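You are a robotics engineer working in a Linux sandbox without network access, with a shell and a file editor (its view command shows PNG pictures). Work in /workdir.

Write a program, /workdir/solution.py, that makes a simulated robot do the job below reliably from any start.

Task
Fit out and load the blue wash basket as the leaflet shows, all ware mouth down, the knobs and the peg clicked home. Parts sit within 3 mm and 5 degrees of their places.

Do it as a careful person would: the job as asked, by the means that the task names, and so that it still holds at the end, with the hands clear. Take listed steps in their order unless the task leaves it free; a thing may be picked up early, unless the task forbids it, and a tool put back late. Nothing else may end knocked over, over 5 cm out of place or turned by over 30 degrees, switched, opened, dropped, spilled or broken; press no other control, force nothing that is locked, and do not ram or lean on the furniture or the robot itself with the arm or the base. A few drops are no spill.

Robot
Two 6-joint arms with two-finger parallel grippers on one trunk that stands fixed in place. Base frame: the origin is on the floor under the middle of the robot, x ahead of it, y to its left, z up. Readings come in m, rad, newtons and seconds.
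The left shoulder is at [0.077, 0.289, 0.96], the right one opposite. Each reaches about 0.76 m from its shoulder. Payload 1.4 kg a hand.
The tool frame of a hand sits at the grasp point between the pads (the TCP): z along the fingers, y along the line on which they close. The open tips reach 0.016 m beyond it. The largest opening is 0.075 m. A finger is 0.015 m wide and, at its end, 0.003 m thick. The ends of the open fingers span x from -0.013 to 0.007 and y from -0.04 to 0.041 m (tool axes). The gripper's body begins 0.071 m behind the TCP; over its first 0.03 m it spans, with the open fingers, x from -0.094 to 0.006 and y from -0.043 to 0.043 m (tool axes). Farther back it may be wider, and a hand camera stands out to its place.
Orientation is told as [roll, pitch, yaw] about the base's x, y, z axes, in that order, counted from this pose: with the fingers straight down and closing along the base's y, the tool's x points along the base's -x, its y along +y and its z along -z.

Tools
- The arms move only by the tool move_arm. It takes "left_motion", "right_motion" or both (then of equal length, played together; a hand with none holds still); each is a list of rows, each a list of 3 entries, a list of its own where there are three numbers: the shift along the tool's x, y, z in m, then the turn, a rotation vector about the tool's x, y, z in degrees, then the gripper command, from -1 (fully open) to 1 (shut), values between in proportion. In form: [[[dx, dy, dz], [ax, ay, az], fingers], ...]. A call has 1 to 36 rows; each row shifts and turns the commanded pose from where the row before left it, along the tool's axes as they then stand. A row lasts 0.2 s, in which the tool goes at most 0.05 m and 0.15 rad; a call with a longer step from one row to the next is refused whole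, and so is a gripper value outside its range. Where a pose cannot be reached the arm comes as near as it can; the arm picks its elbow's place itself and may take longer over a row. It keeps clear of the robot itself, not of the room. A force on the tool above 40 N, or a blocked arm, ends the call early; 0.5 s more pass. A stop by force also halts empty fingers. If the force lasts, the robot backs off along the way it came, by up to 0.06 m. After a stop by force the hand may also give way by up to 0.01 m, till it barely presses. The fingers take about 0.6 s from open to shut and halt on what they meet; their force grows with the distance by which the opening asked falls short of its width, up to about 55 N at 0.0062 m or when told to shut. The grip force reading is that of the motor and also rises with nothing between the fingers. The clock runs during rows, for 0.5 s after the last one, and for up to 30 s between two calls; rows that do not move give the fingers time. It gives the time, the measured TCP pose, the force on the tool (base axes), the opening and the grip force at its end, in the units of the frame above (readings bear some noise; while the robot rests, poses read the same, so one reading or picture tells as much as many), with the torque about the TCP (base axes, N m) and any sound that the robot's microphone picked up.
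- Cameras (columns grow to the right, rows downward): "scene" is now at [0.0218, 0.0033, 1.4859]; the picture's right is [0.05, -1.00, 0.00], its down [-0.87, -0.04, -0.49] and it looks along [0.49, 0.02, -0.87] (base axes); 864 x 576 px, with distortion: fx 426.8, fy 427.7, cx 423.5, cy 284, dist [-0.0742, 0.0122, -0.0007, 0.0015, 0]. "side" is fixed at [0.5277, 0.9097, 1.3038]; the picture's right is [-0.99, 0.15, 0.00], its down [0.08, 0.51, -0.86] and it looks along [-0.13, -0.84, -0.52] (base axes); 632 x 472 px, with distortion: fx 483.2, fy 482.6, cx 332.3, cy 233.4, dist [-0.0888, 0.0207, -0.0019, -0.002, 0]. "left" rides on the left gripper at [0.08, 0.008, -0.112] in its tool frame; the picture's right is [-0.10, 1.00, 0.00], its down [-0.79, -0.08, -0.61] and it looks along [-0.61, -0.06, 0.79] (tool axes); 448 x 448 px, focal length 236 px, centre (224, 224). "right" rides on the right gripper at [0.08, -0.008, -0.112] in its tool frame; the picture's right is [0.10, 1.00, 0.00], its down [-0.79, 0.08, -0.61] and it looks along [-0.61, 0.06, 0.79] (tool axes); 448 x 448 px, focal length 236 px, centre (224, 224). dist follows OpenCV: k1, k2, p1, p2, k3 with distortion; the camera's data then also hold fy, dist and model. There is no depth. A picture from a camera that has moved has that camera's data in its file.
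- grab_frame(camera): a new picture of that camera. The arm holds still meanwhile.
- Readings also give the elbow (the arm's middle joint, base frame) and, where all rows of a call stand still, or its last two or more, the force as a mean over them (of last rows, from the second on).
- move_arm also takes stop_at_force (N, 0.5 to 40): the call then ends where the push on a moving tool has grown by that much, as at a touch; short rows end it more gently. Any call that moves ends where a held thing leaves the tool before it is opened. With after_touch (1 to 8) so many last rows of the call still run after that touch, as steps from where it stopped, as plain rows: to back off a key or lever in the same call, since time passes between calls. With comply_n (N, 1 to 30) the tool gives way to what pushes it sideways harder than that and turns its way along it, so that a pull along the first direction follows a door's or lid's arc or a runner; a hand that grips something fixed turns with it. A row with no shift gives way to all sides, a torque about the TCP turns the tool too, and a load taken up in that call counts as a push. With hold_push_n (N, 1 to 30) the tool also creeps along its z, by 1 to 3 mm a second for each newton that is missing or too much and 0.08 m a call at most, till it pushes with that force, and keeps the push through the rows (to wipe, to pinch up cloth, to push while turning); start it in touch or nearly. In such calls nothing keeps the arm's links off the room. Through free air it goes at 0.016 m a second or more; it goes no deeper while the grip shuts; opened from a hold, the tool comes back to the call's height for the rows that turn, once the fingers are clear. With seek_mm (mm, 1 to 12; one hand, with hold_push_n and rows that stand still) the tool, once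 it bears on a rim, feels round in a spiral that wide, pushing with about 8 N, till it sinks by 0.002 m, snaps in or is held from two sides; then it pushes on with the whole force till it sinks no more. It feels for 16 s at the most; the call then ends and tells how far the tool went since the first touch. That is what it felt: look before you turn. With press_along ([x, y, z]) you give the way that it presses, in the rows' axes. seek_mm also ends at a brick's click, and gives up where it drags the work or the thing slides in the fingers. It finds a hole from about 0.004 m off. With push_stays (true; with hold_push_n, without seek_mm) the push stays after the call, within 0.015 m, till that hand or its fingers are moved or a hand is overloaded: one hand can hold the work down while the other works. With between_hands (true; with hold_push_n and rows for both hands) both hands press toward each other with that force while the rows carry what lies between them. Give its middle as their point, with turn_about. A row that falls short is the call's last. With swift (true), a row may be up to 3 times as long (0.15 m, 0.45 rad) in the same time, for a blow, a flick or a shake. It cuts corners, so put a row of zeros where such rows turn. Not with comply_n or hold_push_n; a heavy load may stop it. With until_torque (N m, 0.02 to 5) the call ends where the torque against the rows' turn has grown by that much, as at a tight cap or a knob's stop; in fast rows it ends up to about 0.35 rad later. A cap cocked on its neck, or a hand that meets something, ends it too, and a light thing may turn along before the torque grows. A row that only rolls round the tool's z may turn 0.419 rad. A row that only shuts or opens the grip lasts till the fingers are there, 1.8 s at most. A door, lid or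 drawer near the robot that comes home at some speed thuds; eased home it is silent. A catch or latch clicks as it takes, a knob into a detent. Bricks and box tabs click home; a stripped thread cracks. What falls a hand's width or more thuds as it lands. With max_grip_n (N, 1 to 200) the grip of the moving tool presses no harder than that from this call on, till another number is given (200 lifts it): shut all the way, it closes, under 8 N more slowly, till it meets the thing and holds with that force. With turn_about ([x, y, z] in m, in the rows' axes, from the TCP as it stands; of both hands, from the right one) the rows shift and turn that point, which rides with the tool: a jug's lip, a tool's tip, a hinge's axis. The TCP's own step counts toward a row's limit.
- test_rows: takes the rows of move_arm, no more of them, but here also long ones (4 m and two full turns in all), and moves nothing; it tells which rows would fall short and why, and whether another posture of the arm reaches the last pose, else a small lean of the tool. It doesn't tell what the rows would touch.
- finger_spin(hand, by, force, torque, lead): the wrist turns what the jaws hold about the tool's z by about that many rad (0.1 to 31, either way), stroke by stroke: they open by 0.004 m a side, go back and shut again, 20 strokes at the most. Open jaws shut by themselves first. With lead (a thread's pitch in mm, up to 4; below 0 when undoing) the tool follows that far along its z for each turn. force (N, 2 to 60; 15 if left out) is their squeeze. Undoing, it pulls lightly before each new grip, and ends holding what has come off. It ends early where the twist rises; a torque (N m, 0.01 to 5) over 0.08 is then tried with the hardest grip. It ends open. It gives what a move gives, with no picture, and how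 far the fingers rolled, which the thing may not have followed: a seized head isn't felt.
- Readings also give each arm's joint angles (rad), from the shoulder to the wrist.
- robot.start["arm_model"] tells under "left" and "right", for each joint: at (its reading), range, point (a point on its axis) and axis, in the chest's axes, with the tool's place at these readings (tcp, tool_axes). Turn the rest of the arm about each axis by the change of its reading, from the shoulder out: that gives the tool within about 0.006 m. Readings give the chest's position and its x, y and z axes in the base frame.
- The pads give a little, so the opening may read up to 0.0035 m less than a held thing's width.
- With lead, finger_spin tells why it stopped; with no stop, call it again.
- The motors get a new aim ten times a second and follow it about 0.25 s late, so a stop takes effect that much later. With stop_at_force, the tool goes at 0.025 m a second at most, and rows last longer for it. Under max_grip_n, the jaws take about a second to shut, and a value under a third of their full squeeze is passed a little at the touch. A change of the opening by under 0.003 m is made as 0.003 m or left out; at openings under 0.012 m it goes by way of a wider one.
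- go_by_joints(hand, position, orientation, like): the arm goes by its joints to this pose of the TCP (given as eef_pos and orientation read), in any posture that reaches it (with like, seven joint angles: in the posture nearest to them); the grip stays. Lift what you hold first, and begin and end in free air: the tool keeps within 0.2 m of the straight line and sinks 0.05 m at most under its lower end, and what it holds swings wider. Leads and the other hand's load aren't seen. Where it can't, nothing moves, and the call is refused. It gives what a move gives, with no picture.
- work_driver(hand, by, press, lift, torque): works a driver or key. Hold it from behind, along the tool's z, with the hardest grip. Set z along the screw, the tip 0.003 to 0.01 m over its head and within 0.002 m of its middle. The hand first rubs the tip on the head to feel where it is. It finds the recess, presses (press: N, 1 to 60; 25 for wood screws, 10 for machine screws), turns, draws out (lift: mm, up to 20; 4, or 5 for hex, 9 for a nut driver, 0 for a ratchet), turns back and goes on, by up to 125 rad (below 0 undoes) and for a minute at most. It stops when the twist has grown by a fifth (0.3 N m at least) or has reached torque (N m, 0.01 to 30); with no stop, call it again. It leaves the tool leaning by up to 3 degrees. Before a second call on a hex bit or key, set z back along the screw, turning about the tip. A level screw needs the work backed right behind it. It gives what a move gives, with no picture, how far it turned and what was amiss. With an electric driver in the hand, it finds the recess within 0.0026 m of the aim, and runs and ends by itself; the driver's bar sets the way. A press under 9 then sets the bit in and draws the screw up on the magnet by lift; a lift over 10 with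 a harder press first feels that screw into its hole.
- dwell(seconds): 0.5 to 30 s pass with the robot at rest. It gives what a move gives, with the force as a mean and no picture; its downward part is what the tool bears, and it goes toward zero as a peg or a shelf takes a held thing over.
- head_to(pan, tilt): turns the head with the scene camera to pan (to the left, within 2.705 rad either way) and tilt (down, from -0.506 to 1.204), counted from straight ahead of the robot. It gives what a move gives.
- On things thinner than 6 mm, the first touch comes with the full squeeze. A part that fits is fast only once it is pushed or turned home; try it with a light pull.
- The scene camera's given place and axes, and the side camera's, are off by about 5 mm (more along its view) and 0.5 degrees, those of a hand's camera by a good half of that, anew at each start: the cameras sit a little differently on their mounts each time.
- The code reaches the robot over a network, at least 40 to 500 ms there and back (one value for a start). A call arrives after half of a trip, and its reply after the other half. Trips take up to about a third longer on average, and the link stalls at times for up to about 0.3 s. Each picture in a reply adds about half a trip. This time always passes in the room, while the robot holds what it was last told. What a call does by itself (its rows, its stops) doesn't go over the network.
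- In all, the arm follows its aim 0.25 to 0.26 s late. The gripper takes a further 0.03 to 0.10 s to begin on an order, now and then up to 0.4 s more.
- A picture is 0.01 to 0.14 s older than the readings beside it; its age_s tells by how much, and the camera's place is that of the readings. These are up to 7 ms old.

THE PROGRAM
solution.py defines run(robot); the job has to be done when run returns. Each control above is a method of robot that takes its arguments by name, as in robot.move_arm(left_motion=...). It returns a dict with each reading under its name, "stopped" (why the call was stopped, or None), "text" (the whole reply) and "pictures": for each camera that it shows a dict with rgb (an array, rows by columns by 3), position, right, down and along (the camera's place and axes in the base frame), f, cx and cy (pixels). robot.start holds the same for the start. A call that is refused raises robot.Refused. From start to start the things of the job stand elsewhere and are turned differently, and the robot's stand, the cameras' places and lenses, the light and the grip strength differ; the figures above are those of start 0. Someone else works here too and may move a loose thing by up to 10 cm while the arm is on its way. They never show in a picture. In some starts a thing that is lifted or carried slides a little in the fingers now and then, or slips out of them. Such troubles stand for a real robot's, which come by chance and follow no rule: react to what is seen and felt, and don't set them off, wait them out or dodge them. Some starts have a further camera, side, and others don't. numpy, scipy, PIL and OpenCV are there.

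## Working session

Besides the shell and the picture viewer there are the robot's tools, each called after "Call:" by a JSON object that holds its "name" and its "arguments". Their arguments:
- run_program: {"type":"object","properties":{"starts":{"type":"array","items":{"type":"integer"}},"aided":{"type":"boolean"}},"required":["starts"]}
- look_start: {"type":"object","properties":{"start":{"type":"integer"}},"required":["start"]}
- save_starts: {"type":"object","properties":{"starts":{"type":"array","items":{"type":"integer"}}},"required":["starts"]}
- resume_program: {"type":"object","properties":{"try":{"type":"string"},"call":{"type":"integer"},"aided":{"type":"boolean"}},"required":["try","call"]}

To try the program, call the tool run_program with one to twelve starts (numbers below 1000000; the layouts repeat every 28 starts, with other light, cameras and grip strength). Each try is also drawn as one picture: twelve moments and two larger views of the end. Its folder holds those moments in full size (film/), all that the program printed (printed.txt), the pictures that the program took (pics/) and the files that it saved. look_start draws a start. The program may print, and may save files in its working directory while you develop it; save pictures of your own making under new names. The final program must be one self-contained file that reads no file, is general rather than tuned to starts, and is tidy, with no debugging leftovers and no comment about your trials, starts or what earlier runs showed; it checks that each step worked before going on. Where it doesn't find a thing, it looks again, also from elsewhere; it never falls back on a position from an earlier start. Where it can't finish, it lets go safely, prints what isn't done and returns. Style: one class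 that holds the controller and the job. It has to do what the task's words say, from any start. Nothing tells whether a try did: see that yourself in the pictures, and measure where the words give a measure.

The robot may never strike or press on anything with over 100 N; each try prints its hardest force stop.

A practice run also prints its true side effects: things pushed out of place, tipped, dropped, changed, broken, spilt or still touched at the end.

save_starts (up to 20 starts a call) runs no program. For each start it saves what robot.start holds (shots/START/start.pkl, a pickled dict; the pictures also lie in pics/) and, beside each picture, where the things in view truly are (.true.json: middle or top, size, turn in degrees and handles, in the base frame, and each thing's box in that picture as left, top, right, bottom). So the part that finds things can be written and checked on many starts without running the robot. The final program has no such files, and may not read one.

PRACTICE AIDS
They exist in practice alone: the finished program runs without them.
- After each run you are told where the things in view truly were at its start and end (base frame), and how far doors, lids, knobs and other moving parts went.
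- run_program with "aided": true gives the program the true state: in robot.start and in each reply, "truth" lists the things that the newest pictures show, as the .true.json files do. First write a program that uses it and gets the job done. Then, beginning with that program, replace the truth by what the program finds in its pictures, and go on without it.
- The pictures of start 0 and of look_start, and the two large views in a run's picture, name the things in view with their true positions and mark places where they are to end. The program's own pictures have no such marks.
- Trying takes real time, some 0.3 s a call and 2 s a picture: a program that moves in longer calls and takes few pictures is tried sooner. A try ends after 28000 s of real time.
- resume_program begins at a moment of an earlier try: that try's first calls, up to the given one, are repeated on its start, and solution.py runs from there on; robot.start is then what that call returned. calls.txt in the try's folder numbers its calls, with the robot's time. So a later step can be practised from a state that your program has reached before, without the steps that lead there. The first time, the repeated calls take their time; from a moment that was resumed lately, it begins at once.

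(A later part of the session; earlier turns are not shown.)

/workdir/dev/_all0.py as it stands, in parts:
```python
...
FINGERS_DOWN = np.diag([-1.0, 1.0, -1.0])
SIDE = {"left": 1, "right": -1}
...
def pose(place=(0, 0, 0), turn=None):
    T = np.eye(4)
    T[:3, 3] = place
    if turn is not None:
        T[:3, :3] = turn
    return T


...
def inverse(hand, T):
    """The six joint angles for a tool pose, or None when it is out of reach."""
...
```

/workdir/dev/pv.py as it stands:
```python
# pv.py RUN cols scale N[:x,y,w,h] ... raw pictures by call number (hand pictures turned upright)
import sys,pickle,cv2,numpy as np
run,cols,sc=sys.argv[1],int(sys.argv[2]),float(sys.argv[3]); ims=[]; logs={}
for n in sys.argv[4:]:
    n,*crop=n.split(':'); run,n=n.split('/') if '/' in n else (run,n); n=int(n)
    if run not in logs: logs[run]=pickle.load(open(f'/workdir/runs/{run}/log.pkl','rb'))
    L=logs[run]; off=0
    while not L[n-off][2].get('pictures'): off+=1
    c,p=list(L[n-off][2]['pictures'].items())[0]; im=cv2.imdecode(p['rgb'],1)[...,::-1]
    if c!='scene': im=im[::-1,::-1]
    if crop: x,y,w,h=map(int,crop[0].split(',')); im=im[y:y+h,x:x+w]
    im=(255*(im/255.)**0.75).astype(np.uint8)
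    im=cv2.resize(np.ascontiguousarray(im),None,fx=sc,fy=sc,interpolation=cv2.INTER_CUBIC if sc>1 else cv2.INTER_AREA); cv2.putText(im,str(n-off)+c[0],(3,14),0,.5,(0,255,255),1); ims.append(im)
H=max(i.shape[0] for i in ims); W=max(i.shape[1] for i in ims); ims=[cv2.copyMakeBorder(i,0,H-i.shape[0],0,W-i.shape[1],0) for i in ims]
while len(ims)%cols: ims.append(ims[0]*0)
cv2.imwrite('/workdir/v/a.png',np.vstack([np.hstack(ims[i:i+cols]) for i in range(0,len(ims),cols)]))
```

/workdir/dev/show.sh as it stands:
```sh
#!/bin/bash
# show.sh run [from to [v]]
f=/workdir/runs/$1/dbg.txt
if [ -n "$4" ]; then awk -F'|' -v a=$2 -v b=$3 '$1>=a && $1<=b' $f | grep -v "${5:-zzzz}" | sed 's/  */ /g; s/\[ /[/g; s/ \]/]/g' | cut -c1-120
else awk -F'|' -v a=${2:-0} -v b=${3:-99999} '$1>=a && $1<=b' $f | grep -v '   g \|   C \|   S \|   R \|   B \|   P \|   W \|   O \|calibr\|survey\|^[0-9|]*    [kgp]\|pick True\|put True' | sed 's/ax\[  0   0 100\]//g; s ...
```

Call:
{"name": "run_program", "arguments": {"starts": [105,84,93], "aided": true}}

```text
start 105: the program ran to its end; ended at 2016 s after 1101 calls; force stops 0; side effects: wb cup0 is still touched; picture: runs/023_start105/film.png
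truly, at the start (base frame, m): wash basket middle [0.517, 0.035, 0.789], turned 177.0 degrees; lower divider middle [0.407, 0.381, 0.767], turned -93.0 degrees; upper divider middle [0.475, 0.377, 0.767], turned -93.0 degrees; lower divider middle [0.441, 0.379, 0.767], turned -93.0 degrees; upper divider middle [0.509, 0.375, 0.767], turned -93.0 degrees; sauce pot middle [0.568, -0.26, 0.779], turned -90.0 degrees; sauce pot middle [0.485, -0.177, 0.779], turned -90.0 degrees; sauce pot middle [0.651, -0.343, 0.779], turned -90.0 degrees; tasting cup middle [0.485, -0.343, 0.781], turned -90.0 degrees; tasting cup middle [0.651, -0.177, 0.781], turned -90.0 degrees; tasting cup middle [0.485, -0.26, 0.781], turned -90.0 degrees; milk pot middle [0.568, -0.343, 0.779], turned -90.0 degrees; milk pot middle [0.568, -0.177, 0.779], turned -90.0 degrees; milk pot middle [0.651, -0.26, 0.779], turned -90.0 degrees; hold-down grid middle [0.68, 0.424, 0.761], turned -165.0 degrees; lock knob middle [0.364, -0.177, 0.754], turned -12.0 degrees
truly, at the end (base frame, m): wash basket middle [0.431, 0.002, 0.789], turned -92.0 degrees; lower divider middle [0.474, 0.001, 0.767], turned 88.0 degrees; upper divider middle [0.44, -0.032, 0.767], turned 178.0 degrees; lower divider middle [0.409, 0.002, 0.767], turned 88.0 degrees; upper divider middle [0.442, 0.034, 0.767], turned 178.0 degrees; sauce pot middle [0.507, 0.063, 0.779], turned -55.0 degrees; sauce pot middle [0.506, 0.001, 0.779], turned -71.0 degrees; sauce pot middle [0.506, -0.065, 0.779], turned 41.0 degrees; tasting cup middle [0.445, 0.068, 0.782], turned -73.0 degrees; tasting cup middle [0.439, -0.062, 0.781], turned -149.0 degrees; tasting cup middle [0.443, 0.001, 0.781], turned -66.0 degrees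; milk pot middle [0.38, 0.068, 0.779], turned -33.0 degrees; milk pot middle [0.377, 0.003, 0.779], turned -59.0 degrees; milk pot middle [0.376, -0.062, 0.779], turned -51.0 degrees; hold-down grid middle [0.679, 0.424, 0.761], turned -165.0 degrees; lock knob middle [0.364, -0.177, 0.754], turned -12.0 degrees
cpu 183 calls 1101

start 84: the program ran to its end; ended at 1488 s after 942 calls; force stops 0; side effects: none; picture: runs/023_start84/film.png
truly, at the start (base frame, m): wash basket middle [0.5, 0.052, 0.789], turned -29.0 degrees; lower divider middle [0.355, 0.38, 0.767], turned -94.0 degrees; upper divider middle [0.423, 0.375, 0.767], turned -94.0 degrees; lower divider middle [0.389, 0.378, 0.767], turned -94.0 degrees; upper divider middle [0.457, 0.373, 0.767], turned -94.0 degrees; sauce pot middle [0.518, -0.26, 0.779], turned -90.0 degrees; sauce pot middle [0.435, -0.177, 0.779], turned -90.0 degrees; sauce pot middle [0.601, -0.343, 0.779], turned -90.0 degrees; tasting cup middle [0.435, -0.343, 0.781], turned -90.0 degrees; tasting cup middle [0.601, -0.177, 0.781], turned -90.0 degrees; tasting cup middle [0.435, -0.26, 0.781], turned -90.0 degrees; milk pot middle [0.518, -0.343, 0.779], turned -90.0 degrees; milk pot middle [0.518, -0.177, 0.779], turned -90.0 degrees; milk pot middle [0.601, -0.26, 0.779], turned -90.0 degrees; hold-down grid middle [0.57, 0.366, 0.761], turned -94.0 degrees; lock knob middle [0.333, -0.136, 0.758], turned 167.0 degrees
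truly, at the end (base frame, m): wash basket middle [0.393, 0.008, 0.789], turned -87.0 degrees; lower divider middle [0.436, 0.01, 0.767], turned 93.0 degrees; upper divider middle [0.401, 0.042, 0.767], turned -177.0 degrees; lower divider middle [0.37, 0.007, 0.767], turned 93.0 degrees; upper divider middle [0.457, 0.373, 0.767], turned -94.0 degrees; sauce pot middle [0.516, -0.257, 0.779], turned -91.0 degrees; sauce pot middle [0.435, -0.173, 0.779], turned -91.0 degrees; sauce pot middle [0.598, -0.341, 0.779], turned -91.0 degrees; tasting cup middle [0.432, -0.339, 0.781], turned -91.0 degrees; tasting cup middle [0.601, -0.175, 0.781], turned -91.0 degrees; tasting cup middle [0.433, -0.256, 0.781], turned -91.0 degrees; milk pot middle [0.515, -0.34, 0.779], turned -91.0 degrees; milk pot middle [0.518, -0.174, 0.779], turned -91.0 degrees; milk pot middle [0.599, -0.258, 0.779], turned -91.0 degrees; hold-down grid middle [0.57, 0.366, 0.761], turned -94.0 degrees; lock knob middle [0.333, -0.13, 0.758], turned 166.0 degrees
Not done: 1 x peg
Not done: 1 x upper divider
Not done: 3 x sauce pot
Not done: 3 x tasting cup
Not done: 3 x milk pot
Not done: 1 x grid
Not done: 2 x knob
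cpu 134 calls 942

start 93: the program ran to its end; ended at 1582 s after 989 calls; force stops 0; side effects: none; picture: runs/023_start93/film.png
truly, at the start (base frame, m): wash basket middle [0.463, 0.037, 0.789], turned -177.0 degrees; lower divider middle [0.413, 0.355, 0.767], turned -91.0 degrees; upper divider middle [0.481, 0.354, 0.767], turned -91.0 degrees; lower divider middle [0.447, 0.355, 0.767], turned -91.0 degrees; upper divider middle [0.515, 0.354, 0.767], turned -91.0 degrees; sauce pot middle [0.568, -0.26, 0.779], turned -90.0 degrees; sauce pot middle [0.485, -0.177, 0.779], turned -90.0 degrees; sauce pot middle [0.651, -0.343, 0.779], turned -90.0 degrees; tasting cup middle [0.485, -0.343, 0.781], turned -90.0 degrees; tasting cup middle [0.651, -0.177, 0.781], turned -90.0 degrees; tasting cup middle [0.485, -0.26, 0.781], turned -90.0 degrees; milk pot middle [0.568, -0.343, 0.779], turned -90.0 degrees; milk pot middle [0.568, -0.177, 0.779], turned -90.0 degrees; milk pot middle [0.651, -0.26, 0.779], turned -90.0 degrees; hold-down grid middle [0.696, 0.368, 0.761], turned 178.0 degrees; lock knob middle [0.41, -0.177, 0.758], turned -90.0 degrees
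truly, at the end (base frame, m): wash basket middle [0.451, 0.002, 0.789], turned -93.0 degrees; lower divider middle [0.428, 0.003, 0.767], turned 87.0 degrees; upper divider middle [0.463, 0.034, 0.767], turned 177.0 degrees; lower divider middle [0.494, 0.0, 0.767], turned 87.0 degrees; upper divider middle [0.516, 0.342, 0.767], turned 89.0 degrees; sauce pot middle [0.566, -0.259, 0.779], turned -91.0 degrees; sauce pot middle [0.484, -0.175, 0.779], turned -91.0 degrees; sauce pot middle [0.648, -0.343, 0.779], turned -91.0 degrees; tasting cup middle [0.482, -0.341, 0.781], turned -90.0 degrees; tasting cup middle [0.65, -0.177, 0.781], turned -91.0 degrees; tasting cup middle [0.483, -0.258, 0.781], turned -91.0 degrees; milk pot middle [0.565, -0.342, 0.779], turned -90.0 degrees; milk pot middle [0.567, -0.176, 0.779], turned -91.0 degrees; milk pot middle [0.649, -0.26, 0.779], turned -91.0 degrees; hold-down grid middle [0.697, 0.368, 0.761], turned 178.0 degrees; lock knob middle [0.409, -0.174, 0.758], turned -91.0 degrees
Not done: 1 x peg
Not done: 1 x upper divider
Not done: 3 x sauce pot
Not done: 3 x tasting cup
Not done: 3 x milk pot
Not done: 1 x grid
Not done: 2 x knob
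cpu 145 calls 989
```

```bash
cd /workdir; for s in 105 84 93; do echo == $s; dev/show.sh 023_start$s; done
```

```text
== 105
28 drag True 24 [449 -3 740] -92 goal [448 0 740] 
41 holder 95.42413 [1. -1. 0.]
45 examine peg True [419 -322 758] ax[87 49 -1] 
45 PLAN peg [419 -322 758] ax[87 49 -1] right tilt 90 w20 cost 12 -> place [337 1 794]
71 swung 51.715779657777105 [-2.6 0.1 16.6]
90 swung 21.23239498873957 [-4.8 0. 14.7]
114 SOUND heard: snap
118 CHECK peg True click 
118 STEP peg True
118 PLAN lower [418 377 767] left tilt 18 w3 cost 2 -> place [480 -4 766]
160 CHECK lower True [-0. 0.5 1.1] TRUE [0.5 0.5 0.5]
160 PLAN lower [453 375 767] left tilt -0 w3 cost 1 -> place [416 -1 766]
197 CHECK lower True [-0. -0.6 0.3] TRUE [-0.2 -0.5 0.5]
197 STEP lower True
197 PLAN upper [487 373 767] left tilt -0 w3 cost 3 -> place [450 28 766]
208 put False
217 set_aside True
222 examine upper True [479 377 767] 
222 PLAN upper [521 372 767] left tilt -0 w3 cost 3 -> place [450 28 766]
268 CHECK upper True [-0.1 -0.1 0.1] TRUE [0.1 -0.1 0.5]
268 PLAN upper [479 377 767] left tilt 10 w3 cost 4 -> place [447 -35 766]
308 CHECK upper True [1.6 -0.1 -0.3] TRUE [1.2 0.2 0.5]
308 STEP upper True
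308 PLAN sauce pot [575 -265 779] right tilt 25 w42 cost 2 -> place [516 59 778]
360 CHECK sauce pot True [1.2 -1. 0.1] TRUE [1.4 -1.2 0.5]
360 PLAN sauce pot [492 -181 779] right tilt 18 w42 cost 2 -> place [515 -4 778]
432 CHECK sauce pot True [-1.6 0.3 0.1] TRUE [-1.6 -0. 0.5]
432 PLAN sauce pot [657 -349 779] right tilt 31 w42 cost 4 -> place [515 -68 778]
435 pick False open 59.1 F 0
440 examine sauce pot True [654 -356 779] 
440 PLAN sauce pot [654 -356 779] right tilt 36 w42 cost 4 -> place [515 -68 778]
503 CHECK sauce pot False [4.9 -3.4 0.4] TRUE [4.5 -3.5 0.5]
503 PLAN sauce pot [510 -73 779] ax[1 1 100] right tilt 10 w42 cost 4 -> place [514 -69 778]
538 CHECK sauce pot True [-0.4 2.3 0.3] TRUE [-0.7 2.3 0.5]
538 STEP sauce pot True
538 PLAN tasting cup [490 -347 781] right tilt 18 w39 cost 2 -> place [451 62 780]
570 CHECK tasting cup False [-4.5 3.3 0.1] TRUE [-4.5 2.6 0.5]
570 PLAN tasting cup [456 69 781] left tilt 10 w39 cost 3 -> place [453 65 780]
625 CHECK tasting cup False [0.7 2.4 0.1] TRUE [0.5 2.8 0.5]
625 PLAN tasting cup [452 63 781] ax[1 1 100] left tilt -0 w39 cost 4 -> place [450 63 780]
663 CHECK tasting cup False [2.6 0.6 0.2] TRUE [2.6 0.8 0.5]
663 PLAN tasting cup [450 61 781] left tilt 18 w39 cost 3 -> place [450 63 780]
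710 CHECK tasting cup True [1.9 1.2 0.1] TRUE [2.5 1.8 0.5]
710 PLAN tasting cup [490 -264 781] right tilt 10 w39 cost 1 -> place [448 -2 780]
750 CHECK tasting cup False [-0.4 2.5 0.1] TRUE [0.5 3. 0.5]
750 PLAN tasting cup [451 -3 781] right tilt 18 w39 cost 1 -> place [448 -4 780]
790 CHECK tasting cup True [0.4 1.2 0.1] TRUE [0.6 2. 0.5]
790 PLAN tasting cup [657 -182 781] right tilt 31 w39 cost 4 -> place [446 -66 780]
793 pick False open 55.9 F 0
798 examine tasting cup True [661 -187 781] 
798 PLAN tasting cup [661 -187 781] right tilt 36 w39 cost 4 -> place [446 -66 780]
858 CHECK tasting cup True [-1.5 -0.4 0.1] TRUE [-1.3 0.2 0.5]
858 STEP tasting cup True
858 PLAN milk pot [574 -348 778] right tilt 10 w44 cost 2 -> place [385 64 778]
901 CHECK milk pot True [-0.4 1.4 0.3] TRUE [0.8 1.7 1.]
901 PLAN milk pot [575 -182 778] right tilt 18 w44 cost 2 -> place [381 1 778]
931 CHECK milk pot True [0.3 0.8 0.4] TRUE [0.9 1. 1.]
931 PLAN milk pot [658 -266 778] right tilt 31 w44 cost 4 -> place [379 -65 778]
988 CHECK milk pot False [2.3 -3. 0.2] TRUE [3. -1.7 1.]
988 PLAN milk pot [377 -68 778] left tilt 10 w44 cost 4 -> place [380 -66 778]
1030 CHECK milk pot True [0.8 1. 0.3] TRUE [0.9 2.3 1.]
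1030 STEP milk pot True
1035 CHECK tasting cup False [0.9 2.6 -0.] TRUE [2.5 1.8 0.5]
1037 CHECK tasting cup True [0.3 0.9 0.1] TRUE [0.6 2. 0.5]
1041 CHECK tasting cup True [-1.4 -0.8 0.2] TRUE [-1.3 0.2 0.5]
1045 CHECK milk pot True [-0.4 1.3 0.3] TRUE [0.8 1.7 1.]
1049 CHECK milk pot True [0.3 1.1 0.4] TRUE [0.9 2.3 1.]
1051 CHECK milk pot True [-0.3 0.5 0.1] TRUE [0.9 1. 1.]
1053 CHECK sauce pot True [0.8 -0.3 0.1] TRUE [1.4 -1.2 0.5]
1057 CHECK sauce pot True [-1.7 0.9 0.2] TRUE [-1.6 -0. 0.5]
1061 CHECK sauce pot True [-0.4 2.4 0.2] TRUE [-0.7 2.3 0.5]
1061 STEP sauce pot True
1061 PLAN tasting cup [455 60 780] ax[-1 0 100] right tilt 25 w39 cost 4 -> place [452 61 780]
1101 CAP
== 84
28 drag True 16 [404 8 740] -88 goal [400 0 740] 
41 holder 99.87019 [1. 2. 0.]
45 examine peg True [327 -298 758] ax[-69 72 3] 
45 PLAN peg [327 -298 758] ax[-69 72 3] right tilt nan w31 cost 16 -> stage [385 -23 758] ax[-4 100 0]
70 examine peg True [387 -23 761] ax[-5 100 6] 
70 PLAN peg [387 -23 761] ax[-5 100 6] right tilt 75 w20 cost 7 -> place [291 3 794]
94 swung 80.4454376929375 [0.1 0.2 10.5]
113 swung 71.35322699034938 [-4.6 0.4 10.8]
130 swung 72.99630180635425 [-5.5 0.5 12.1]
146 swung 71.07112632829829 [-6. 0.5 12.6]
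164 swung 70.78162037716241 [-6.1 0.5 12.6]
164 put False
175 set_aside True
180 examine peg True [393 -29 760] ax[-8 100 1] 
180 PLAN peg [393 -29 760] ax[-8 100 1] right tilt 90 w20 cost 10 -> place [292 2 794]
210 swung 90.45631071575941 [-2.4 0.2 8.5]
225 swung 93.11454847978305 [-2.6 0.1 8.5]
241 swung 89.66137945510091 [-3.1 0.1 9.2]
256 swung 89.87066460032537 [-3. 0.2 9.]
271 swung 87.1590413652443 [-3.4 0.3 9.6]
271 put False
281 set_aside True
286 examine peg True [388 -29 760] ax[-8 100 -1] 
286 PLAN peg [388 -29 760] ax[-8 100 -1] right tilt 75 w20 cost 11 -> place [291 4 794]
308 swung 75.90754579939157 [1.2 0.2 10.1]
321 swung 77.40571295668896 [0.7 0.3 10.8]
333 swung 76.697407861831 [0.4 0.4 11.2]
344 swung 77.58779619133898 [0.5 0.4 11.1]
356 swung 77.70663433891747 [0.5 0.4 11.1]
356 put False
368 set_aside True
373 examine peg True [386 -30 760] ax[-6 100 3] 
373 PLAN peg [386 -30 760] ax[-6 100 3] right tilt 64 w20 cost 10 -> place [292 2 794]
395 swung 60.19793456625641 [2.3 0.1 10.8]
407 swung 59.36880494476653 [2.4 0.1 10.4]
422 swung 58.17888003843913 [2.5 0.1 10.5]
436 swung 49.13280363089102 [3.4 0.1 8.5]
452 swung 75.85516192366336 [1.6 -0. 11.9]
452 put False
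463 set_aside True
468 examine peg True [382 -27 759] ax[-6 100 2] 
468 PLAN peg [382 -27 759] ax[-6 100 2] right tilt 90 w20 cost 13 -> place [290 3 794]
495 swung 94.47931981435269 [-1. 0.1 9.5]
508 swung 94.44823736761929 [-0.9 0.1 9.4]
521 swung 94.68964649151842 [-0.9 0.1 9.4]
537 swung 94.49597548328212 [-0.8 0.1 9.1]
551 swung 95.75374093830108 [-0.9 0.1 9.3]
551 put False
563 set_aside True
568 examine peg True [383 -25 760] ax[-6 100 3] 
568 PLAN peg [383 -25 760] ax[-6 100 3] right tilt 75 w20 cost 14 -> place [291 4 794]
594 swung 77.5997355051587 [0.3 0.2 10.3]
605 swung 76.49527387700284 [0. 0.4 10.6]
617 swung 78.12078366374615 [-0.1 0.4 10.8]
632 swung 78.22442873851418 [-0.2 0.3 10.6]
647 swung 81.18823150833394 [-0.2 0.3 10.4]
647 put False
659 set_aside True
664 examine peg True [386 -23 760] ax[-5 100 0] 
664 PLAN peg [386 -23 760] ax[-5 100 0] right tilt 90 w20 cost 15 -> place [290 3 794]
688 swung 93.98731163947949 [-3.7 -0.1 7.6]
702 swung 92.03616868488234 [-4.4 0.1 8.7]
721 swung 92.91158298486009 [-4.6 0.1 8.8]
735 swung 93.20876688271098 [-4.6 0.1 8.8]
746 swung 93.06164418113399 [-4.7 0.2 8.9]
746 put False
758 set_aside True
758 STEP peg False
758 PLAN lower [355 382 767] left tilt -0 w3 cost 1 -> place [435 10 766]
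795 CHECK lower True [-0.1 0.7 1.2] TRUE [-0.5 0.5 0.5]
795 PLAN lower [388 379 767] left tilt -0 w3 cost 1 -> place [372 6 766]
830 CHECK lower False [0.8 2.4 -0.4] TRUE [1.2 -0.6 0.5]
830 PLAN lower [375 5 766] ax[-7 1 100] left tilt 10 w3 cost 1 -> place [372 6 766]
864 CHECK lower False [-1.1 1.7 2.] TRUE [-0.2 -0.5 0.5]
864 PLAN lower [374 7 769] ax[-11 0 99] left tilt -10 w3 cost 1 -> place [372 5 766]
897 CHECK lower True [-0. 0.3 1.] TRUE [-0.2 -0.5 0.5]
897 STEP lower True
897 PLAN upper [423 377 767] left tilt -0 w3 cost 3 -> place [401 41 766]
940 CHECK upper True [0.9 -0.1 -1.] TRUE [-1. -0.2 0.5]
940 PLAN None
940 STEP upper False
== 93
24 refind True [536 26 740] -177
24 drag True 26 [536 26 740] -177 goal [434 2 740] 
35 drag True 32 [444 3 740] -90 goal [434 2 740] 
48 holder 124.25273 [-8. 4. 0.]
52 examine peg True [402 -305 756] ax[-92 39 3] 
52 PLAN peg [402 -305 756] ax[-92 39 3] right tilt nan w31 cost 20 -> stage [425 -27 758] ax[-50 87 0]
78 examine peg True [416 -32 760] ax[-48 88 1] 
78 PLAN peg [416 -32 760] ax[-48 88 1] right tilt 75 w20 cost 9 -> place [333 3 794]
105 swung 39.92266289547177 [0.2 0.1 6.9]
120 swung 36.190157894807925 [0.1 0.2 7.1]
135 swung 33.138201434726334 [-0.1 0.2 7.3]
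150 swung 33.43205539604292 [-0.1 0.1 7.1]
164 swung 32.80793759583973 [-0.1 0.1 7.]
164 put False
166 put False
168 put False
170 put False
174 set_aside True
179 examine peg True [404 -375 757] ax[49 -87 -2] 
179 PLAN peg [404 -375 757] ax[49 -87 -2] right tilt 90 w20 cost 9 -> place [333 3 794]
207 swung 63.92328740261115 [-1.7 -0.1 7.6]
220 swung 62.29001500131632 [-2.1 -0.3 7.8]
234 swung 62.80416639952292 [-2.1 -0.1 7.7]
245 swung 62.392795728944876 [-2.1 -0.1 7.8]
256 swung 62.3694348267664 [-2.1 -0. 7.7]
256 put False
268 set_aside True
273 examine peg True [477 12 760] ax[-86 51 4] 
273 PLAN peg [477 12 760] ax[-86 51 4] right tilt 64 w20 cost 11 -> place [333 3 794]
298 swung 60.307371700998196 [-0. 0.2 11.3]
310 swung 62.75404217317188 [-0.2 0.3 11.8]
321 swung 59.377661366854994 [-0. 0.4 11.3]
336 swung 60.31402749890027 [-0. 0.3 11.3]
347 swung 59.917761541902756 [0. 0.3 11.2]
347 put False
358 set_aside True
363 examine peg True [479 13 759] ax[-83 57 1] 
363 PLAN peg [479 13 759] ax[-83 57 1] right tilt 90 w20 cost 14 -> place [332 13 794]
388 swung 91.43125892638601 [-1.1 -0.1 6.8]
408 swung 92.3636247694925 [-0.6 -0. 6.1]
426 swung 91.35086000995322 [-0.9 -0.1 6.4]
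445 swung 91.6825345822562 [-0.9 -0.1 6.5]
462 swung 91.9841734443067 [-1. -0.1 6.5]
462 put False
473 set_aside True
478 examine peg True [480 13 760] ax[-82 57 2] 
478 PLAN peg [480 13 760] ax[-82 57 2] right tilt 75 w20 cost 13 -> place [332 13 794]
505 swung 81.76732493057929 [0.9 0.1 7.7]
521 swung 83.78340686695532 [-0.1 0.1 8.9]
537 swung 82.0637909783317 [-0.2 0.1 8.7]
550 swung 84.60363757407758 [-0.1 0. 8.4]
569 swung 75.8962541119458 [-0.1 -0. 8.4]
569 put False
580 set_aside True
585 examine peg True [421 -22 760] ax[-47 88 4] 
585 PLAN peg [421 -22 760] ax[-47 88 4] right tilt 64 w20 cost 13 -> place [331 14 794]
592 pick False open 33.1 F 0
597 examine peg True [420 -23 759] ax[-46 89 2] 
597 PLAN peg [420 -23 759] ax[-46 89 2] right tilt 75 w20 cost 15 -> place [330 13 794]
622 swung 79.53151532935661 [0.2 -0. 11.2]
638 swung 82.91914783553261 [0.4 0.1 10.7]
654 swung 78.57212010130904 [-0. -0. 11.4]
673 swung 83.21374286598123 [0.3 0.1 10.8]
688 swung 84.77703599711212 [0.1 0. 10.8]
688 put False
698 set_aside True
698 STEP peg False
698 PLAN lower [411 352 767] left tilt 10 w3 cost 2 -> place [475 8 766]
716 put False
727 set_aside True
732 examine lower True [424 365 767] 
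732 PLAN lower [444 351 767] left tilt 10 w3 cost 5 -> place [475 6 766]
735 pick False open 14.8 F 0
740 examine lower True [390 366 767] 
740 PLAN lower [424 365 767] left tilt 18 w3 cost 2 -> place [475 6 766]
788 CHECK lower True [0. 0.4 1.3] TRUE [-0.3 0.5 0.5]
788 PLAN lower [390 366 767] left tilt -0 w3 cost 1 -> place [411 11 766]
821 CHECK lower True [0. -0.1 1.] TRUE [0.2 -0.5 0.5]
821 STEP lower True
821 PLAN upper [477 349 767] left tilt -0 w3 cost 3 -> place [445 42 766]
924 put False
933 set_aside True
938 examine upper True [461 367 767] 
938 PLAN upper [512 350 767] left tilt -0 w3 cost 3 -> place [444 42 766]
941 pick False open 14.8 F 0
946 examine upper True [497 341 766] ax[-23 2 97] 
946 PLAN upper [461 367 767] left tilt 10 w3 cost 5 -> place [444 42 766]
988 CHECK upper True [-0.7 -0. 0.5] TRUE [-0.1 0.3 0.5]
988 PLAN None
988 STEP upper False
```

```bash
cd /workdir; dev/show.sh 023_start84 78 114 v '   B \|   P ' | cut -c1-110; dev/show.sh 023_start84 190 211 v '   B \|   P \|   g ' | cut -c1-110; python3 dev/pv.py 023_start84 6 2 80:164,180,120,120 94:164,180,120,120 113:164,180,120,120 210:164,180,120,120 023_start93/105:164,180,120,120 023_start93/207:164,180,120,120
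```

```text
80|190 g True [0.3 -0.4 -0.9][0.1 0.5 0.1] z37.8 [0.4 0.1 0.8]
82|192 S [-2.5 -0. -1.] [-1.8 -0. -0.7] [0.7, -1.6, -1.3] 5.8
83|193 S [0.8 -0.7 -0.] [-1.2 -0.5 -0.7] [0.3, 0.6, -1.2] 5.5
84|194 S [-0.1 2.2 -0.2] [-1.3 1. -0.9] [1.3, -0.4, -1.1] 5.8
85|195 S [-2.6 2.9 -0.6] [-3.1 3. -1.3] [0.8, -1.2, -0.4] 5.5
86|196 S [-1.9 0.4 -2.4] [-4.4 3.3 -2.9] [1.1, -0.7, -0.4] 5.3
87|198 S [-1.7 0.5 -1.1] [-5.6 3.6 -3.7] [-0.5, -1.0, 2.4] 4.6
88|199 S [2. -1.3 2.] [-4.2 2.7 -2.3] [0.1, -0.2, 0.2] 4.5
89|200 S [2.8 -2.9 2.5] [-2.3 0.7 -0.6] [-0.8, 0.0, -0.5] 4.6
90|201 S [1.1 -2.1 1.3] [-1.5 -0.8 0.3] [-0.8, 0.3, -0.2] 4.9
91|202 S [-0.2 0.8 -0.1] [-1.6 -0.2 0.2] [0.3, -0.6, -0.8] 5.6
93|205 g True [1. 0.9 0.2][0.2 -0.1 0.2] z77.4 [-0.4 0.6 -1.1]
94|205 R -51.70721727898642 [(2, 0.57, 29), (17, 0.59, 32), (32, 0.57, 34), (41, 0.84, 46), (43, 0.86, 47), (4
94|205 swung 80.4454376929375 [0.1 0.2 10.5]
96|210 g True [-0.4 1.2 -1.3][0.2 0.1 -0.] z38.7 [-0.7 -0.2 0.3]
98|213 S [-1.4 -0.2 0.2] [-1. -0.2 0.2] [1.6, 0.0, -0.9] 5.2
99|214 S [-2.2 2. -1.4] [-2.5 1.2 -0.8] [0.9, -1.1, 0.2] 5.7
100|215 S [-1.6 1.3 -2.2] [-3.7 2.1 -2.3] [1.1, -0.5, 1.1] 6.2
101|216 S [-1.8 1.6 -1.4] [-4.9 3.2 -3.3] [-0.7, -0.9, 3.8] 5.7
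102|217 S [-2.9 3.2 -0.8] [-7. 5.5 -3.8] [1.9, -2.0, 0.3] 6.2
103|218 S [-2.2 1.1 -2.5] [-8.5 6.2 -5.6] [1.8, -1.0, -1.0] 5.7
104|219 S [-2.2 0.8 -2.2] [-10.1 6.7 -7.1] [1.3, -2.1, 3.5] 5.9
105|220 S [-2.9 3.3 -1.8] [-12.1 9.1 -8.4] [2.3, -1.1, 1.2] 6.0
106|221 S [-2.7 2.2 -1.7] [-14. 10.6 -9.6] [1.0, -2.4, 3.9] 6.1
107|222 S [-2.6 1.9 -1.7] [-15.8 12. -10.7] [1.7, -3.8, 4.6] 5.9
108|224 S [-3.6 4. -1.4] [-18. 14.8 -11.7] [1.9, -4.3, 5.1] 6.0
109|225 S [-3.3 3.4 -1.2] [-18. 17.2 -12.6] [1.2, -3.5, 5.2] 5.0
110|226 S [-1.9 -0.6 -0.3] [-18. 16.7 -12.8] [1.8, -3.8, 5.1] 5.3
112|229 g True [1.5 0.4 -0.5][-0.2 -0.4 -0.1] z77.4 [0.4 -0.6 0.2]
113|229 R -46.08328355574554 [(27, 0.59, 31), (31, 0.65, 33), (36, 0.67, 33), (47, 0.89, 42), (48, 0.92, 43), 
113|229 swung 71.35322699034938 [-4.6 0.4 10.8]
195|363 S [1.4 0.1 -0.7] [1. 0.1 -0.5] [0.8, -1.2, -0.1] 5.3
196|364 S [-2.2 -0.4 -1.4] [-0.6 -0.2 -1.4] [-1.4, -0.6, -0.5] 6.2
197|365 S [0.4 -0.1 2.9] [-0.3 -0.3 0.6] [-1.2, 0.2, -0.3] 6.0
198|366 S [-1. -0.3 -1.] [-1. -0.5 -0.1] [-1.0, -0.1, -1.3] 6.1
199|367 S [-2. 1.4 -1.5] [-2.4 0.5 -1.1] [-0.1, -0.3, 1.5] 5.8
200|368 S [-2. 0.9 -1.6] [-3.8 1.1 -2.2] [0.9, -0.8, 0.0] 6.1
201|369 S [-1.4 0.6 -1.4] [-4.7 1.6 -3.2] [-1.1, -1.3, 1.8] 6.1
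202|370 S [-2.6 2.9 -2.] [-6.6 3.6 -4.6] [2.4, -1.5, 0.2] 6.2
203|371 S [-2.1 2.3 -1.8] [-8.1 5.2 -5.9] [0.6, -2.3, 2.7] 6.4
204|372 S [-1.9 1.3 -1.8] [-9.4 6.2 -7.1] [0.6, -2.7, 3.3] 5.7
205|374 S [-2. 2. -2.2] [-10.8 7.6 -8.7] [0.6, -2.6, 2.2] 5.3
206|375 S [-1.9 2. -2.] [-12.1 8.9 -10.1] [1.0, -3.1, 5.5] 5.1
207|376 S [-1.8 1.6 -2.2] [-13.4 10. -11.7] [2.1, -2.5, 4.7] 5.2
210|378 R -46.36099355835353 [(34, 0.88, 44), (35, 0.87, 44), (36, 0.88, 43), (37, 0.87, 41), (56, 0.59, 30), 
210|378 swung 90.45631071575941 [-2.4 0.2 8.5]
```

View /workdir/v/a.png

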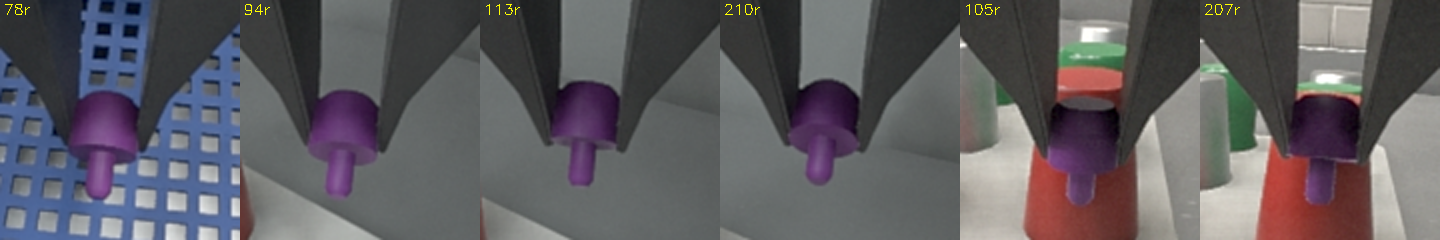

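```bash
cd /workdir; dev/show.sh 023_start93 106 135 v '   B \|   P \|   R' | cut -c1-100; dev/show.sh 023_start105 538 570 v '   B \|   W' | cut -c1-100
```

```text
107|232 g True [-0.7 0.2 -0.3][-0. 0.3 -0.1] z42.4 [0.6 -0.6 1.1]
109|234 S [0.7 0. 1.4] [0.5 0. 1.] [0.2, -0.2, 0.1] 5.8
110|235 S [-0.3 -0.1 -0.2] [0.3 -0. 0.8] [1.4, -0.3, -0.6] 5.8
111|236 S [-1.6 1. -0.7] [-0.8 0.7 0.3] [1.2, -0.6, 0.0] 6.5
112|237 S [-2.3 2.6 -1.1] [-2.4 2.5 -0.5] [1.2, -0.9, 0.8] 6.2
113|238 S [-2.2 2.3 -1.] [-3.9 4.2 -1.1] [2.1, -2.0, -0.8] 6.0
114|239 S [-1.6 1.9 -1.] [-5.1 5.5 -1.8] [2.2, -2.4, 0.3] 6.2
115|240 S [-2.5 3.2 -1.1] [-6.9 7.7 -2.6] [1.4, -2.5, -0.2] 6.2
116|241 S [-2. 2.7 -1.2] [-8.3 9.6 -3.5] [2.0, -3.4, 0.8] 6.0
117|242 S [-1.8 2.5 0.4] [-9.5 11.4 -3.2] [1.7, -1.2, 1.3] 6.0
119|245 g True [0.2 -0.3 0.2][-0.1 -0.2 0.2] z78.8 [-0.5 -0.1 -0.5]
120|245 swung 36.190157894807925 [0.1 0.2 7.1]
122|250 g True [-0.8 -0.3 -0.][-0. 0.2 0.2] z43.4 [0.1 1.3 0.1]
124|252 S [1.8 0.3 2.4] [1.3 0.2 1.7] [1.7, -0.1, -1.0] 6.0
125|253 S [-1.5 -0.2 -1.1] [0.2 0.1 0.9] [-0.1, -0.4, -0.3] 6.3
126|254 S [-1. 0.5 -1.6] [-0.5 0.4 -0.3] [0.6, -1.1, -0.6] 6.3
127|255 S [-0.7 1.3 -0.5] [-1. 1.3 -0.6] [1.2, -0.6, 0.1] 6.2
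128|256 S [-1.4 2. -0.7] [-2. 2.7 -1.1] [0.9, -1.9, -0.8] 6.4
129|257 S [-1.1 1.8 -0.2] [-2.8 4. -1.2] [0.8, -1.3, 1.4] 5.7
130|258 S [-2.2 3.2 -0.6] [-4.3 6.2 -1.6] [1.1, -1.8, -0.5] 6.9
131|260 S [-1.7 2.5 -0.9] [-5.5 7.9 -2.2] [0.9, -1.6, -0.4] 5.2
132|261 S [-1.4 1.7 -1.1] [-6.5 9.1 -3.] [1.7, -2.5, -0.2] 5.6
134|264 g True [0.4 -0. -0.5][0. -0.2 0.3] z78.6 [-0.6 0.4 -1.1]
135|264 swung 33.138201434726334 [-0.1 0.2 7.3]
538|982 P r sauce basket True 0.79 n93 s0.5 [-0.4 0.5 0.2][0. 0.2 -0.]
538|982 CHECK sauce pot True [-0.4 2.3 0.3] TRUE [-0.7 2.3 0.5]
538|982 STEP sauce pot True
538|982 PLAN tasting cup [490 -347 781] ax[0 0 100] right tilt 18 w39 cost 2 -> place [451 62 780] a
541|996 P r tasti table True 0.84 n96 s0.1 [-3.9 -7.5 0.1][-0.3 0.1 0.2]
542|998 g True [0.3 2. -0.3][0. 0. 0.1] z118.2 [0.7 0. -0.3]
543|998 P r tasti table True 0.89 n101 s0.2 [1. 0.5 0.8][-0.2 0.1 -0.2]
544|1000 g True [-1. 0.9 -0.5][0.1 0.3 0.1] z90.8 [0.8 -0.3 -0.2]
545|1001 g True [-0.3 0.5 0.2][0.1 -0.2 -0.1] z91.4 [-0.3 0.5 -0.3]
546|1003 g True [-1.9 0.5 -1.5][0. 0.3 -0.] z67.8 [-1.2 0.8 0.5]
547|1005 pick True open 40.2 F 11
548|1007 g True [-1.6 0. 1.1][-0. -0.2 0.] z117.3 [-0.3 0. -0.7]
549|1007 P r tasti right True 0.92 n87 s0.5 [-0.1 -0.3 -1.8][-0.5 -1.6 -0.7]
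551|1013 P r tasti right True 0.71 n68 s0.5 [-0.2 -0.8 0.3][-0.2 -0.4 -0.2]
553|1019 P l tasti right True 0.89 n39 s0.2 [1. 2. -1.3][-1. 0.6 -0.1]
553|1019 O True [[-1.2, -0.1, 55.4]]
554|1021 g True [-0.8 0.7 1.1][0.1 -0.1 0.1] z110.6 [1.2 2.1 -0.6]
555|1023 g True [-0. 1.9 2.][0.2 -0.1 -0.] z81.5 [-0.3 0.3 0.6]
556|1023 P r tasti right True 0.70 n53 s0.2 [-1.9 -3.9 3.4][0.3 -0.7 -0.1]
556|1023 O True [[-0.7, -1.8, 18.5]]
557|1026 g True [0.6 0. 1.1][-0.1 -0.1 0.2] z72.3 [-1.3 -1.8 -0.7]
563|1033 C True 6 [0.7 0.2 5.3] yaw -0.0 [0.5 -1.3 3.8]
563|1033 put True
566|1037 g True [1.6 1.5 5.7][0.4 -0.4 0.] z125.2 [-0.6 -0.6 0.1]
568|1040 P r tasti basket True 0.67 n53 s0.6 [2.3 4.8 0.1][-0.1 0. -0.]
570|1045 P r tasti basket True 0.63 n49 s0.3 [0.2 -0.3 -0.][-0. -0.2 -0.]
570|1045 CHECK tasting cup False [-4.5 3.3 0.1] TRUE [-4.5 2.6 0.5]
570|1045 PLAN tasting cup [456 69 781] ax[0 0 100] left tilt 10 w39 cost 3 -> place [453 65 780] ax[
```

```bash
cd /workdir; for r in "446 503" "600 625" "645 663" "722 750" "945 988"; do dev/show.sh 023_start105 $r v '   B \|   W\|   g \|PLAN\|STEP' | cut -c1-90 | sed 's/^\([0-9]*\)|[0-9]*/\1/; s/True/T/'; echo; done
```

```text
446 pick T open 43.7 F 9
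448 P r sauce right T 0.71 n80 s-0.0 [0.3 -0.1 -0.4][-0. 0.6 0.3]
450 P r sauce right T 0.75 n78 s0.1 [-0.5 -0.4 -0.1][-0.2 0.3 -0.4]
452 P l sauce right T 0.87 n41 s0.2 [0.7 1. -1.3][0.4 -0.4 -0.]
452 O T [[0.2, 1.0, 51.2]]
456 P r sauce right T 0.54 n17 s0.2 [0.4 0. 1.8][0.1 -0.1 -0.]
456 O T [[-1.7, -1.9, 12.5]]
465 C T 8 [3. 3.5 3.8] yaw 0.2 [-0.1 0.3 3.8]
476 C T 9 [5.5 3.4 3.8] yaw 0.2 [0.2 0. 4.4]
494 C T 16 [1.5 1.9 4.2] yaw 0.2 [1.5 0.8 2.3]
495 put T
500 P r sauce basket T 0.72 n80 s0.7 [-1.7 -4.2 0.1][-0.2 0.3 -0.]
503 P r sauce basket T 0.82 n83 s0.6 [-0.2 0.9 0.3][-0.1 0. -0.]
503 CHECK sauce pot False [4.9 -3.4 0.4] TRUE [4.5 -3.5 0.5]

608 C T 10 [0.9 -1.4 3.] yaw -0.0 [1.2 -0.2 4.]
618 C T 8 [0.8 0.2 2.7] yaw -0.0 [0.9 0.3 5.9]
618 put T
623 P l tasti basket T 0.70 n72 s0.8 [1.5 -0.6 0.1][-0.1 0.4 -0.]
625 P l tasti basket T 0.72 n64 s0.9 [-0.2 -0.3 -0.][-0.2 -0. -0.]
625 CHECK tasting cup False [0.7 2.4 0.1] TRUE [0.5 2.8 0.5]

656 C T 15 [0.7 -0.9 3.5] yaw 0.0 [1.5 -1.3 3.6]
656 put T
661 P l tasti basket T 0.72 n80 s0.9 [0.6 -2.2 0.1][0. 0.3 0.]
663 P l tasti basket T 0.66 n73 s1.0 [-0.1 -0. 0.1][-0.2 -0.1 -0.]
663 CHECK tasting cup False [2.6 0.6 0.2] TRUE [2.6 0.8 0.5]

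722 pick T open 39.4 F 14
724 P r tasti right T 0.93 n84 s0.4 [-0. -0.1 -0.4][0.2 -1.4 0.1]
726 P r tasti right T 0.67 n62 s0.6 [-0.8 -0.2 0.6][0.5 0.2 0.]
729 P l tasti right T 0.76 n40 s0.6 [0.8 1.3 -1.3][-0.3 0.3 0.1]
729 O T [[0.0, 4.6, 55.2]]
734 P r tasti right T 0.53 n44 s0.5 [-0.6 -0.3 0.7][0. 0.7 -0.]
734 O T [[-1.0, 0.8, 14.3]]
742 C T 7 [0.1 -0.2 3.2] yaw -0.0 [0.5 0.2 5.2]
742 put T
748 P r tasti basket T 0.69 n52 s0.4 [2.3 0.1 0.1][-0.1 0.1 -0.]
750 P r tasti basket T 0.64 n50 s0.2 [-0.4 0.1 0.1][-0. 0.1 0.]
750 CHECK tasting cup False [-0.4 2.5 0.1] TRUE [0.5 3. 0.5]

945 P l milk right T 0.90 n47 s0.1 [-0.3 0. -0.7][0.3 -0.4 0.]
945 O T [[-5.7, -0.9, 51.1]]
949 P r milk right T 0.40 n35 s0.3 [-0.2 0.3 0.8][0. -0.1 0.2]
949 O T [[-2.0, -0.1, 12.9]]
959 C T 9 [5. 3.8 2.3] yaw 0.1 [0.1 0.6 4.4]
968 C T 7 [3.1 2.6 2.7] yaw 0.2 [-1.1 -0.4 4.9]
979 C T 9 [4.9 3.5 2.4] yaw 0.1 [-1.1 0.3 3.7]
980 put T
985 P r milk basket T 0.49 n64 s1.1 [-2.2 -1.9 0.1][0.1 -0.1 -0.]
988 P r milk basket T 0.56 n72 s1.1 [0.2 0.4 0.2][-0.1 -0.1 -0.]
988 CHECK milk pot False [2.3 -3. 0.2] TRUE [3. -1.7 1.]
```

```bash
cd /workdir; cat > dev/steps.py <<'E'
# steps.py RUN from to: read pose change (mm), commanded change, force, joints (deg) per move
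exec(open('/workdir/dev/lib.py').read())
np.set_printoptions(precision=1, suppress=True, linewidth=200)
L=pickle.load(open(f'runs/{sys.argv[1]}/log.pkl','rb')); a,b=int(sys.argv[2]),int(sys.argv[3]); P0=None
rd=lambda r,h: pose(r[h+'_eef_pos'],Rotation.from_euler('xyz',r[h+'_orientation']).as_matrix()@FINGERS_DOWN)
for n in range(a,b+1):
    name,kw,r=L[n]
    for h in SIDE:
        if name=='move_arm' and h+'_motion' in kw:
            T=rd(r,h); q=inverse(h,T)
            if P0 is None: P0,q0=T,q
            d=sum(np.array(row[0]) for row in kw[h+'_motion'])
            print(n,(T-P0)[:3,3]*1e3,'cmd',T[:3,:3]@d*1e3,np.array(r[h+'_wrist_force']),np.degrees(q-q0),'%.1f'%(r[h+'_grip_width']*1e3))
E
python3 dev/steps.py 023_start105 455 476; echo; python3 dev/steps.py 023_start105 733 745
```

```text
455 [0. 0. 0.] cmd [ -7.5  -3.3 -37.8] [-0.6  0.1 -0.2] [0. 0. 0. 0. 0. 0.] 43.7
457 [-0.5  3.7 -6.2] cmd [-2.3  7.8 -4.9] [-0.9 -0.5  0.3] [ 0.4  0.9  0.2 -1.3  0.   0.1] 43.7
458 [-0.4  3.9 -9.3] cmd [ 0.  -0.2 -2. ] [ 0.5 -0.2 -0.5] [ 0.4  1.4  0.2 -1.6  0.1  0.5] 43.7
459 [-0.4  5.2 -9.4] cmd [ 0.4 -0.3 -2. ] [ 0.5 -1.  -0.1] [ 0.5  1.4  0.3 -2.1  0.1  0.5] 43.7
460 [ -0.2   4.7 -10. ] cmd [-0.  -1.4 -1. ] [ 0.   0.3 -0.3] [ 0.5  1.5  0.2 -2.   0.1  0.5] 43.7
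461 [  0.2   3.6 -10.6] cmd [ 0.3 -1.2 -1. ] [0.1 0.1 0.7] [ 0.3  1.5  0.4 -2.3 -0.   0.4] 43.7
462 [  0.8   3.5 -10.7] cmd [ 0.2 -1.4 -1. ] [-0.1 -0.7  1.2] [ 0.3  1.5  0.6 -2.7 -0.   0.4] 43.7
463 [  2.1   3.3 -10.7] cmd [-0.2 -1.6 -1. ] [ 0.2 -0.4  1.1] [ 0.2  1.6  0.6 -3.1 -0.   0.4] 43.7
464 [  3.    3.5 -10.6] cmd [-1.2 -1.8 -1.1] [-0.4  0.2  2.6] [ 0.   1.6  1.  -4.  -0.5  0.4] 43.7
465 [  2.9   3.2 -10.4] cmd [-2.1 -2.4 -1.1] [-0.1  0.3  3.8] [-0.1  1.4  1.6 -4.8 -0.8  0.4] 43.7
466 [0.1 2.7 2. ] cmd [10.  11.2 35.4] [-0.6  0.1 -1. ] [ 0.4 -0.  -0.6  0.5  0.5  0.4] 43.7
467 [-0.3  4.7 -4.9] cmd [ -9.5  -2.3 -27.5] [ 0.4 -0.1  0.4] [ 0.6  0.7  0.4 -1.6  0.4  0.3] 43.7
468 [-3.   3.  -8.1] cmd [-0.3 -0.9 -1. ] [0.3 0.4 0.1] [ 0.5  0.7  1.1 -2.   0.2  0.2] 43.7
469 [ -3.4   2.4 -10.3] cmd [ 2.1  0.  -1. ] [0.4 0.2 1.1] [ 0.5  0.9  1.2 -2.1  0.3  0.1] 43.7
470 [ -1.7   2.6 -10.6] cmd [ 2.6  0.3 -1. ] [-2.  -1.2  0.3] [ 0.5  1.2  0.7 -2.   0.4  0.1] 43.7
471 [  1.7   3.5 -10.8] cmd [ 1.7  0.1 -1. ] [-0.7 -0.9  0.5] [ 0.4  1.8  0.  -2.1  0.3  0. ] 43.5
472 [  1.7   3.5 -10.9] cmd [-0.5 -1.  -1. ] [-1.6 -0.5  1.6] [ 0.3  1.8  0.  -2.   0.2  0. ] 43.5
473 [  2.   3. -11.] cmd [-0.5 -1.2 -1. ] [-1.2 -0.4  2.6] [ 0.3  1.8 -0.  -2.   0.1 -0. ] 43.5
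474 [  2.3   2.7 -11. ] cmd [-0.6 -1.1 -1. ] [-2.2  0.1  2.8] [ 0.2  1.8 -0.1 -2.   0.1 -0.1] 43.5
475 [  3.1   3.6 -11. ] cmd [-0.8 -0.9 -1. ] [0.5 0.2 1.4] [ 0.3  1.8  0.4 -3.1  0.2  0.2] 43.5
476 [  4.9   4.2 -10.7] cmd [-2.1 -1.6 -1.1] [0.2 0.  4.4] [ 0.2  1.8  0.8 -4.3  0.2  0.3] 43.2

733 [0. 0. 0.] cmd [ -0.6   0.7 -29.8] [0.1 0.3 1.4] [0. 0. 0. 0. 0. 0.] 39.4
735 [ 0.7 -1.7 -8.9] cmd [ 1.  -1.8 -7.8] [-0.5 -0.2  0.2] [-0.1  0.5  1.1 -1.6  0.4 -0.2] 39.4
736 [  0.5  -1.9 -10.6] cmd [ 0.1  0.2 -2. ] [ 0.6 -0.7 -0.3] [-0.1  0.5  1.5 -1.9  0.4 -0.2] 39.4
737 [  0.7  -1.8 -12.3] cmd [ 0.2  0.3 -2. ] [-1.2  0.3  1.9] [-0.1  0.7  1.5 -2.2  0.4 -0.1] 39.4
738 [  0.6  -1.6 -12.5] cmd [ 0.1  0.3 -2. ] [-0.7 -0.3  2.5] [-0.   0.7  1.5 -2.2  0.4 -0.1] 39.4
739 [  0.6  -1.5 -12.7] cmd [ 0.   0.3 -2. ] [-0.8  0.1  2.6] [-0.   0.8  1.5 -2.2  0.4 -0.1] 39.4
740 [  0.6  -1.5 -12.8] cmd [ 0.1  0.3 -2. ] [-1.6 -1.3  3.3] [-0.   0.8  1.5 -2.2  0.4 -0.1] 39.4
741 [  0.9  -1.6 -12.8] cmd [ 0.   0.3 -2. ] [-0.5 -0.2  3. ] [-0.1  0.8  1.5 -2.2  0.4 -0.1] 39.4
742 [  1.   -1.4 -13. ] cmd [ 0.1  0.3 -2. ] [0.5 0.2 5.2] [-0.   0.9  1.4 -2.2  0.4 -0. ] 39.4
743 [ -0.3   0.1 -11.6] cmd [ 0.7  3.7 19.9] [1.1 0.6 0.6] [ 0.2  0.7  1.5 -2.2  0.5  0. ] 39.4
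744 [  0.    0.5 -11.5] cmd [0. 0. 0.] [0.7 0.3 0.3] [ 0.2  0.6  1.5 -2.3  0.4 -0.1] 53.5
745 [ 1.  -0.1 41.4] cmd [ 2.3  1.6 62.5] [0.2 0.5 0.1] [ 0.1 -2.4 -5.2  6.9  0.4 -0.1] 53.5
```

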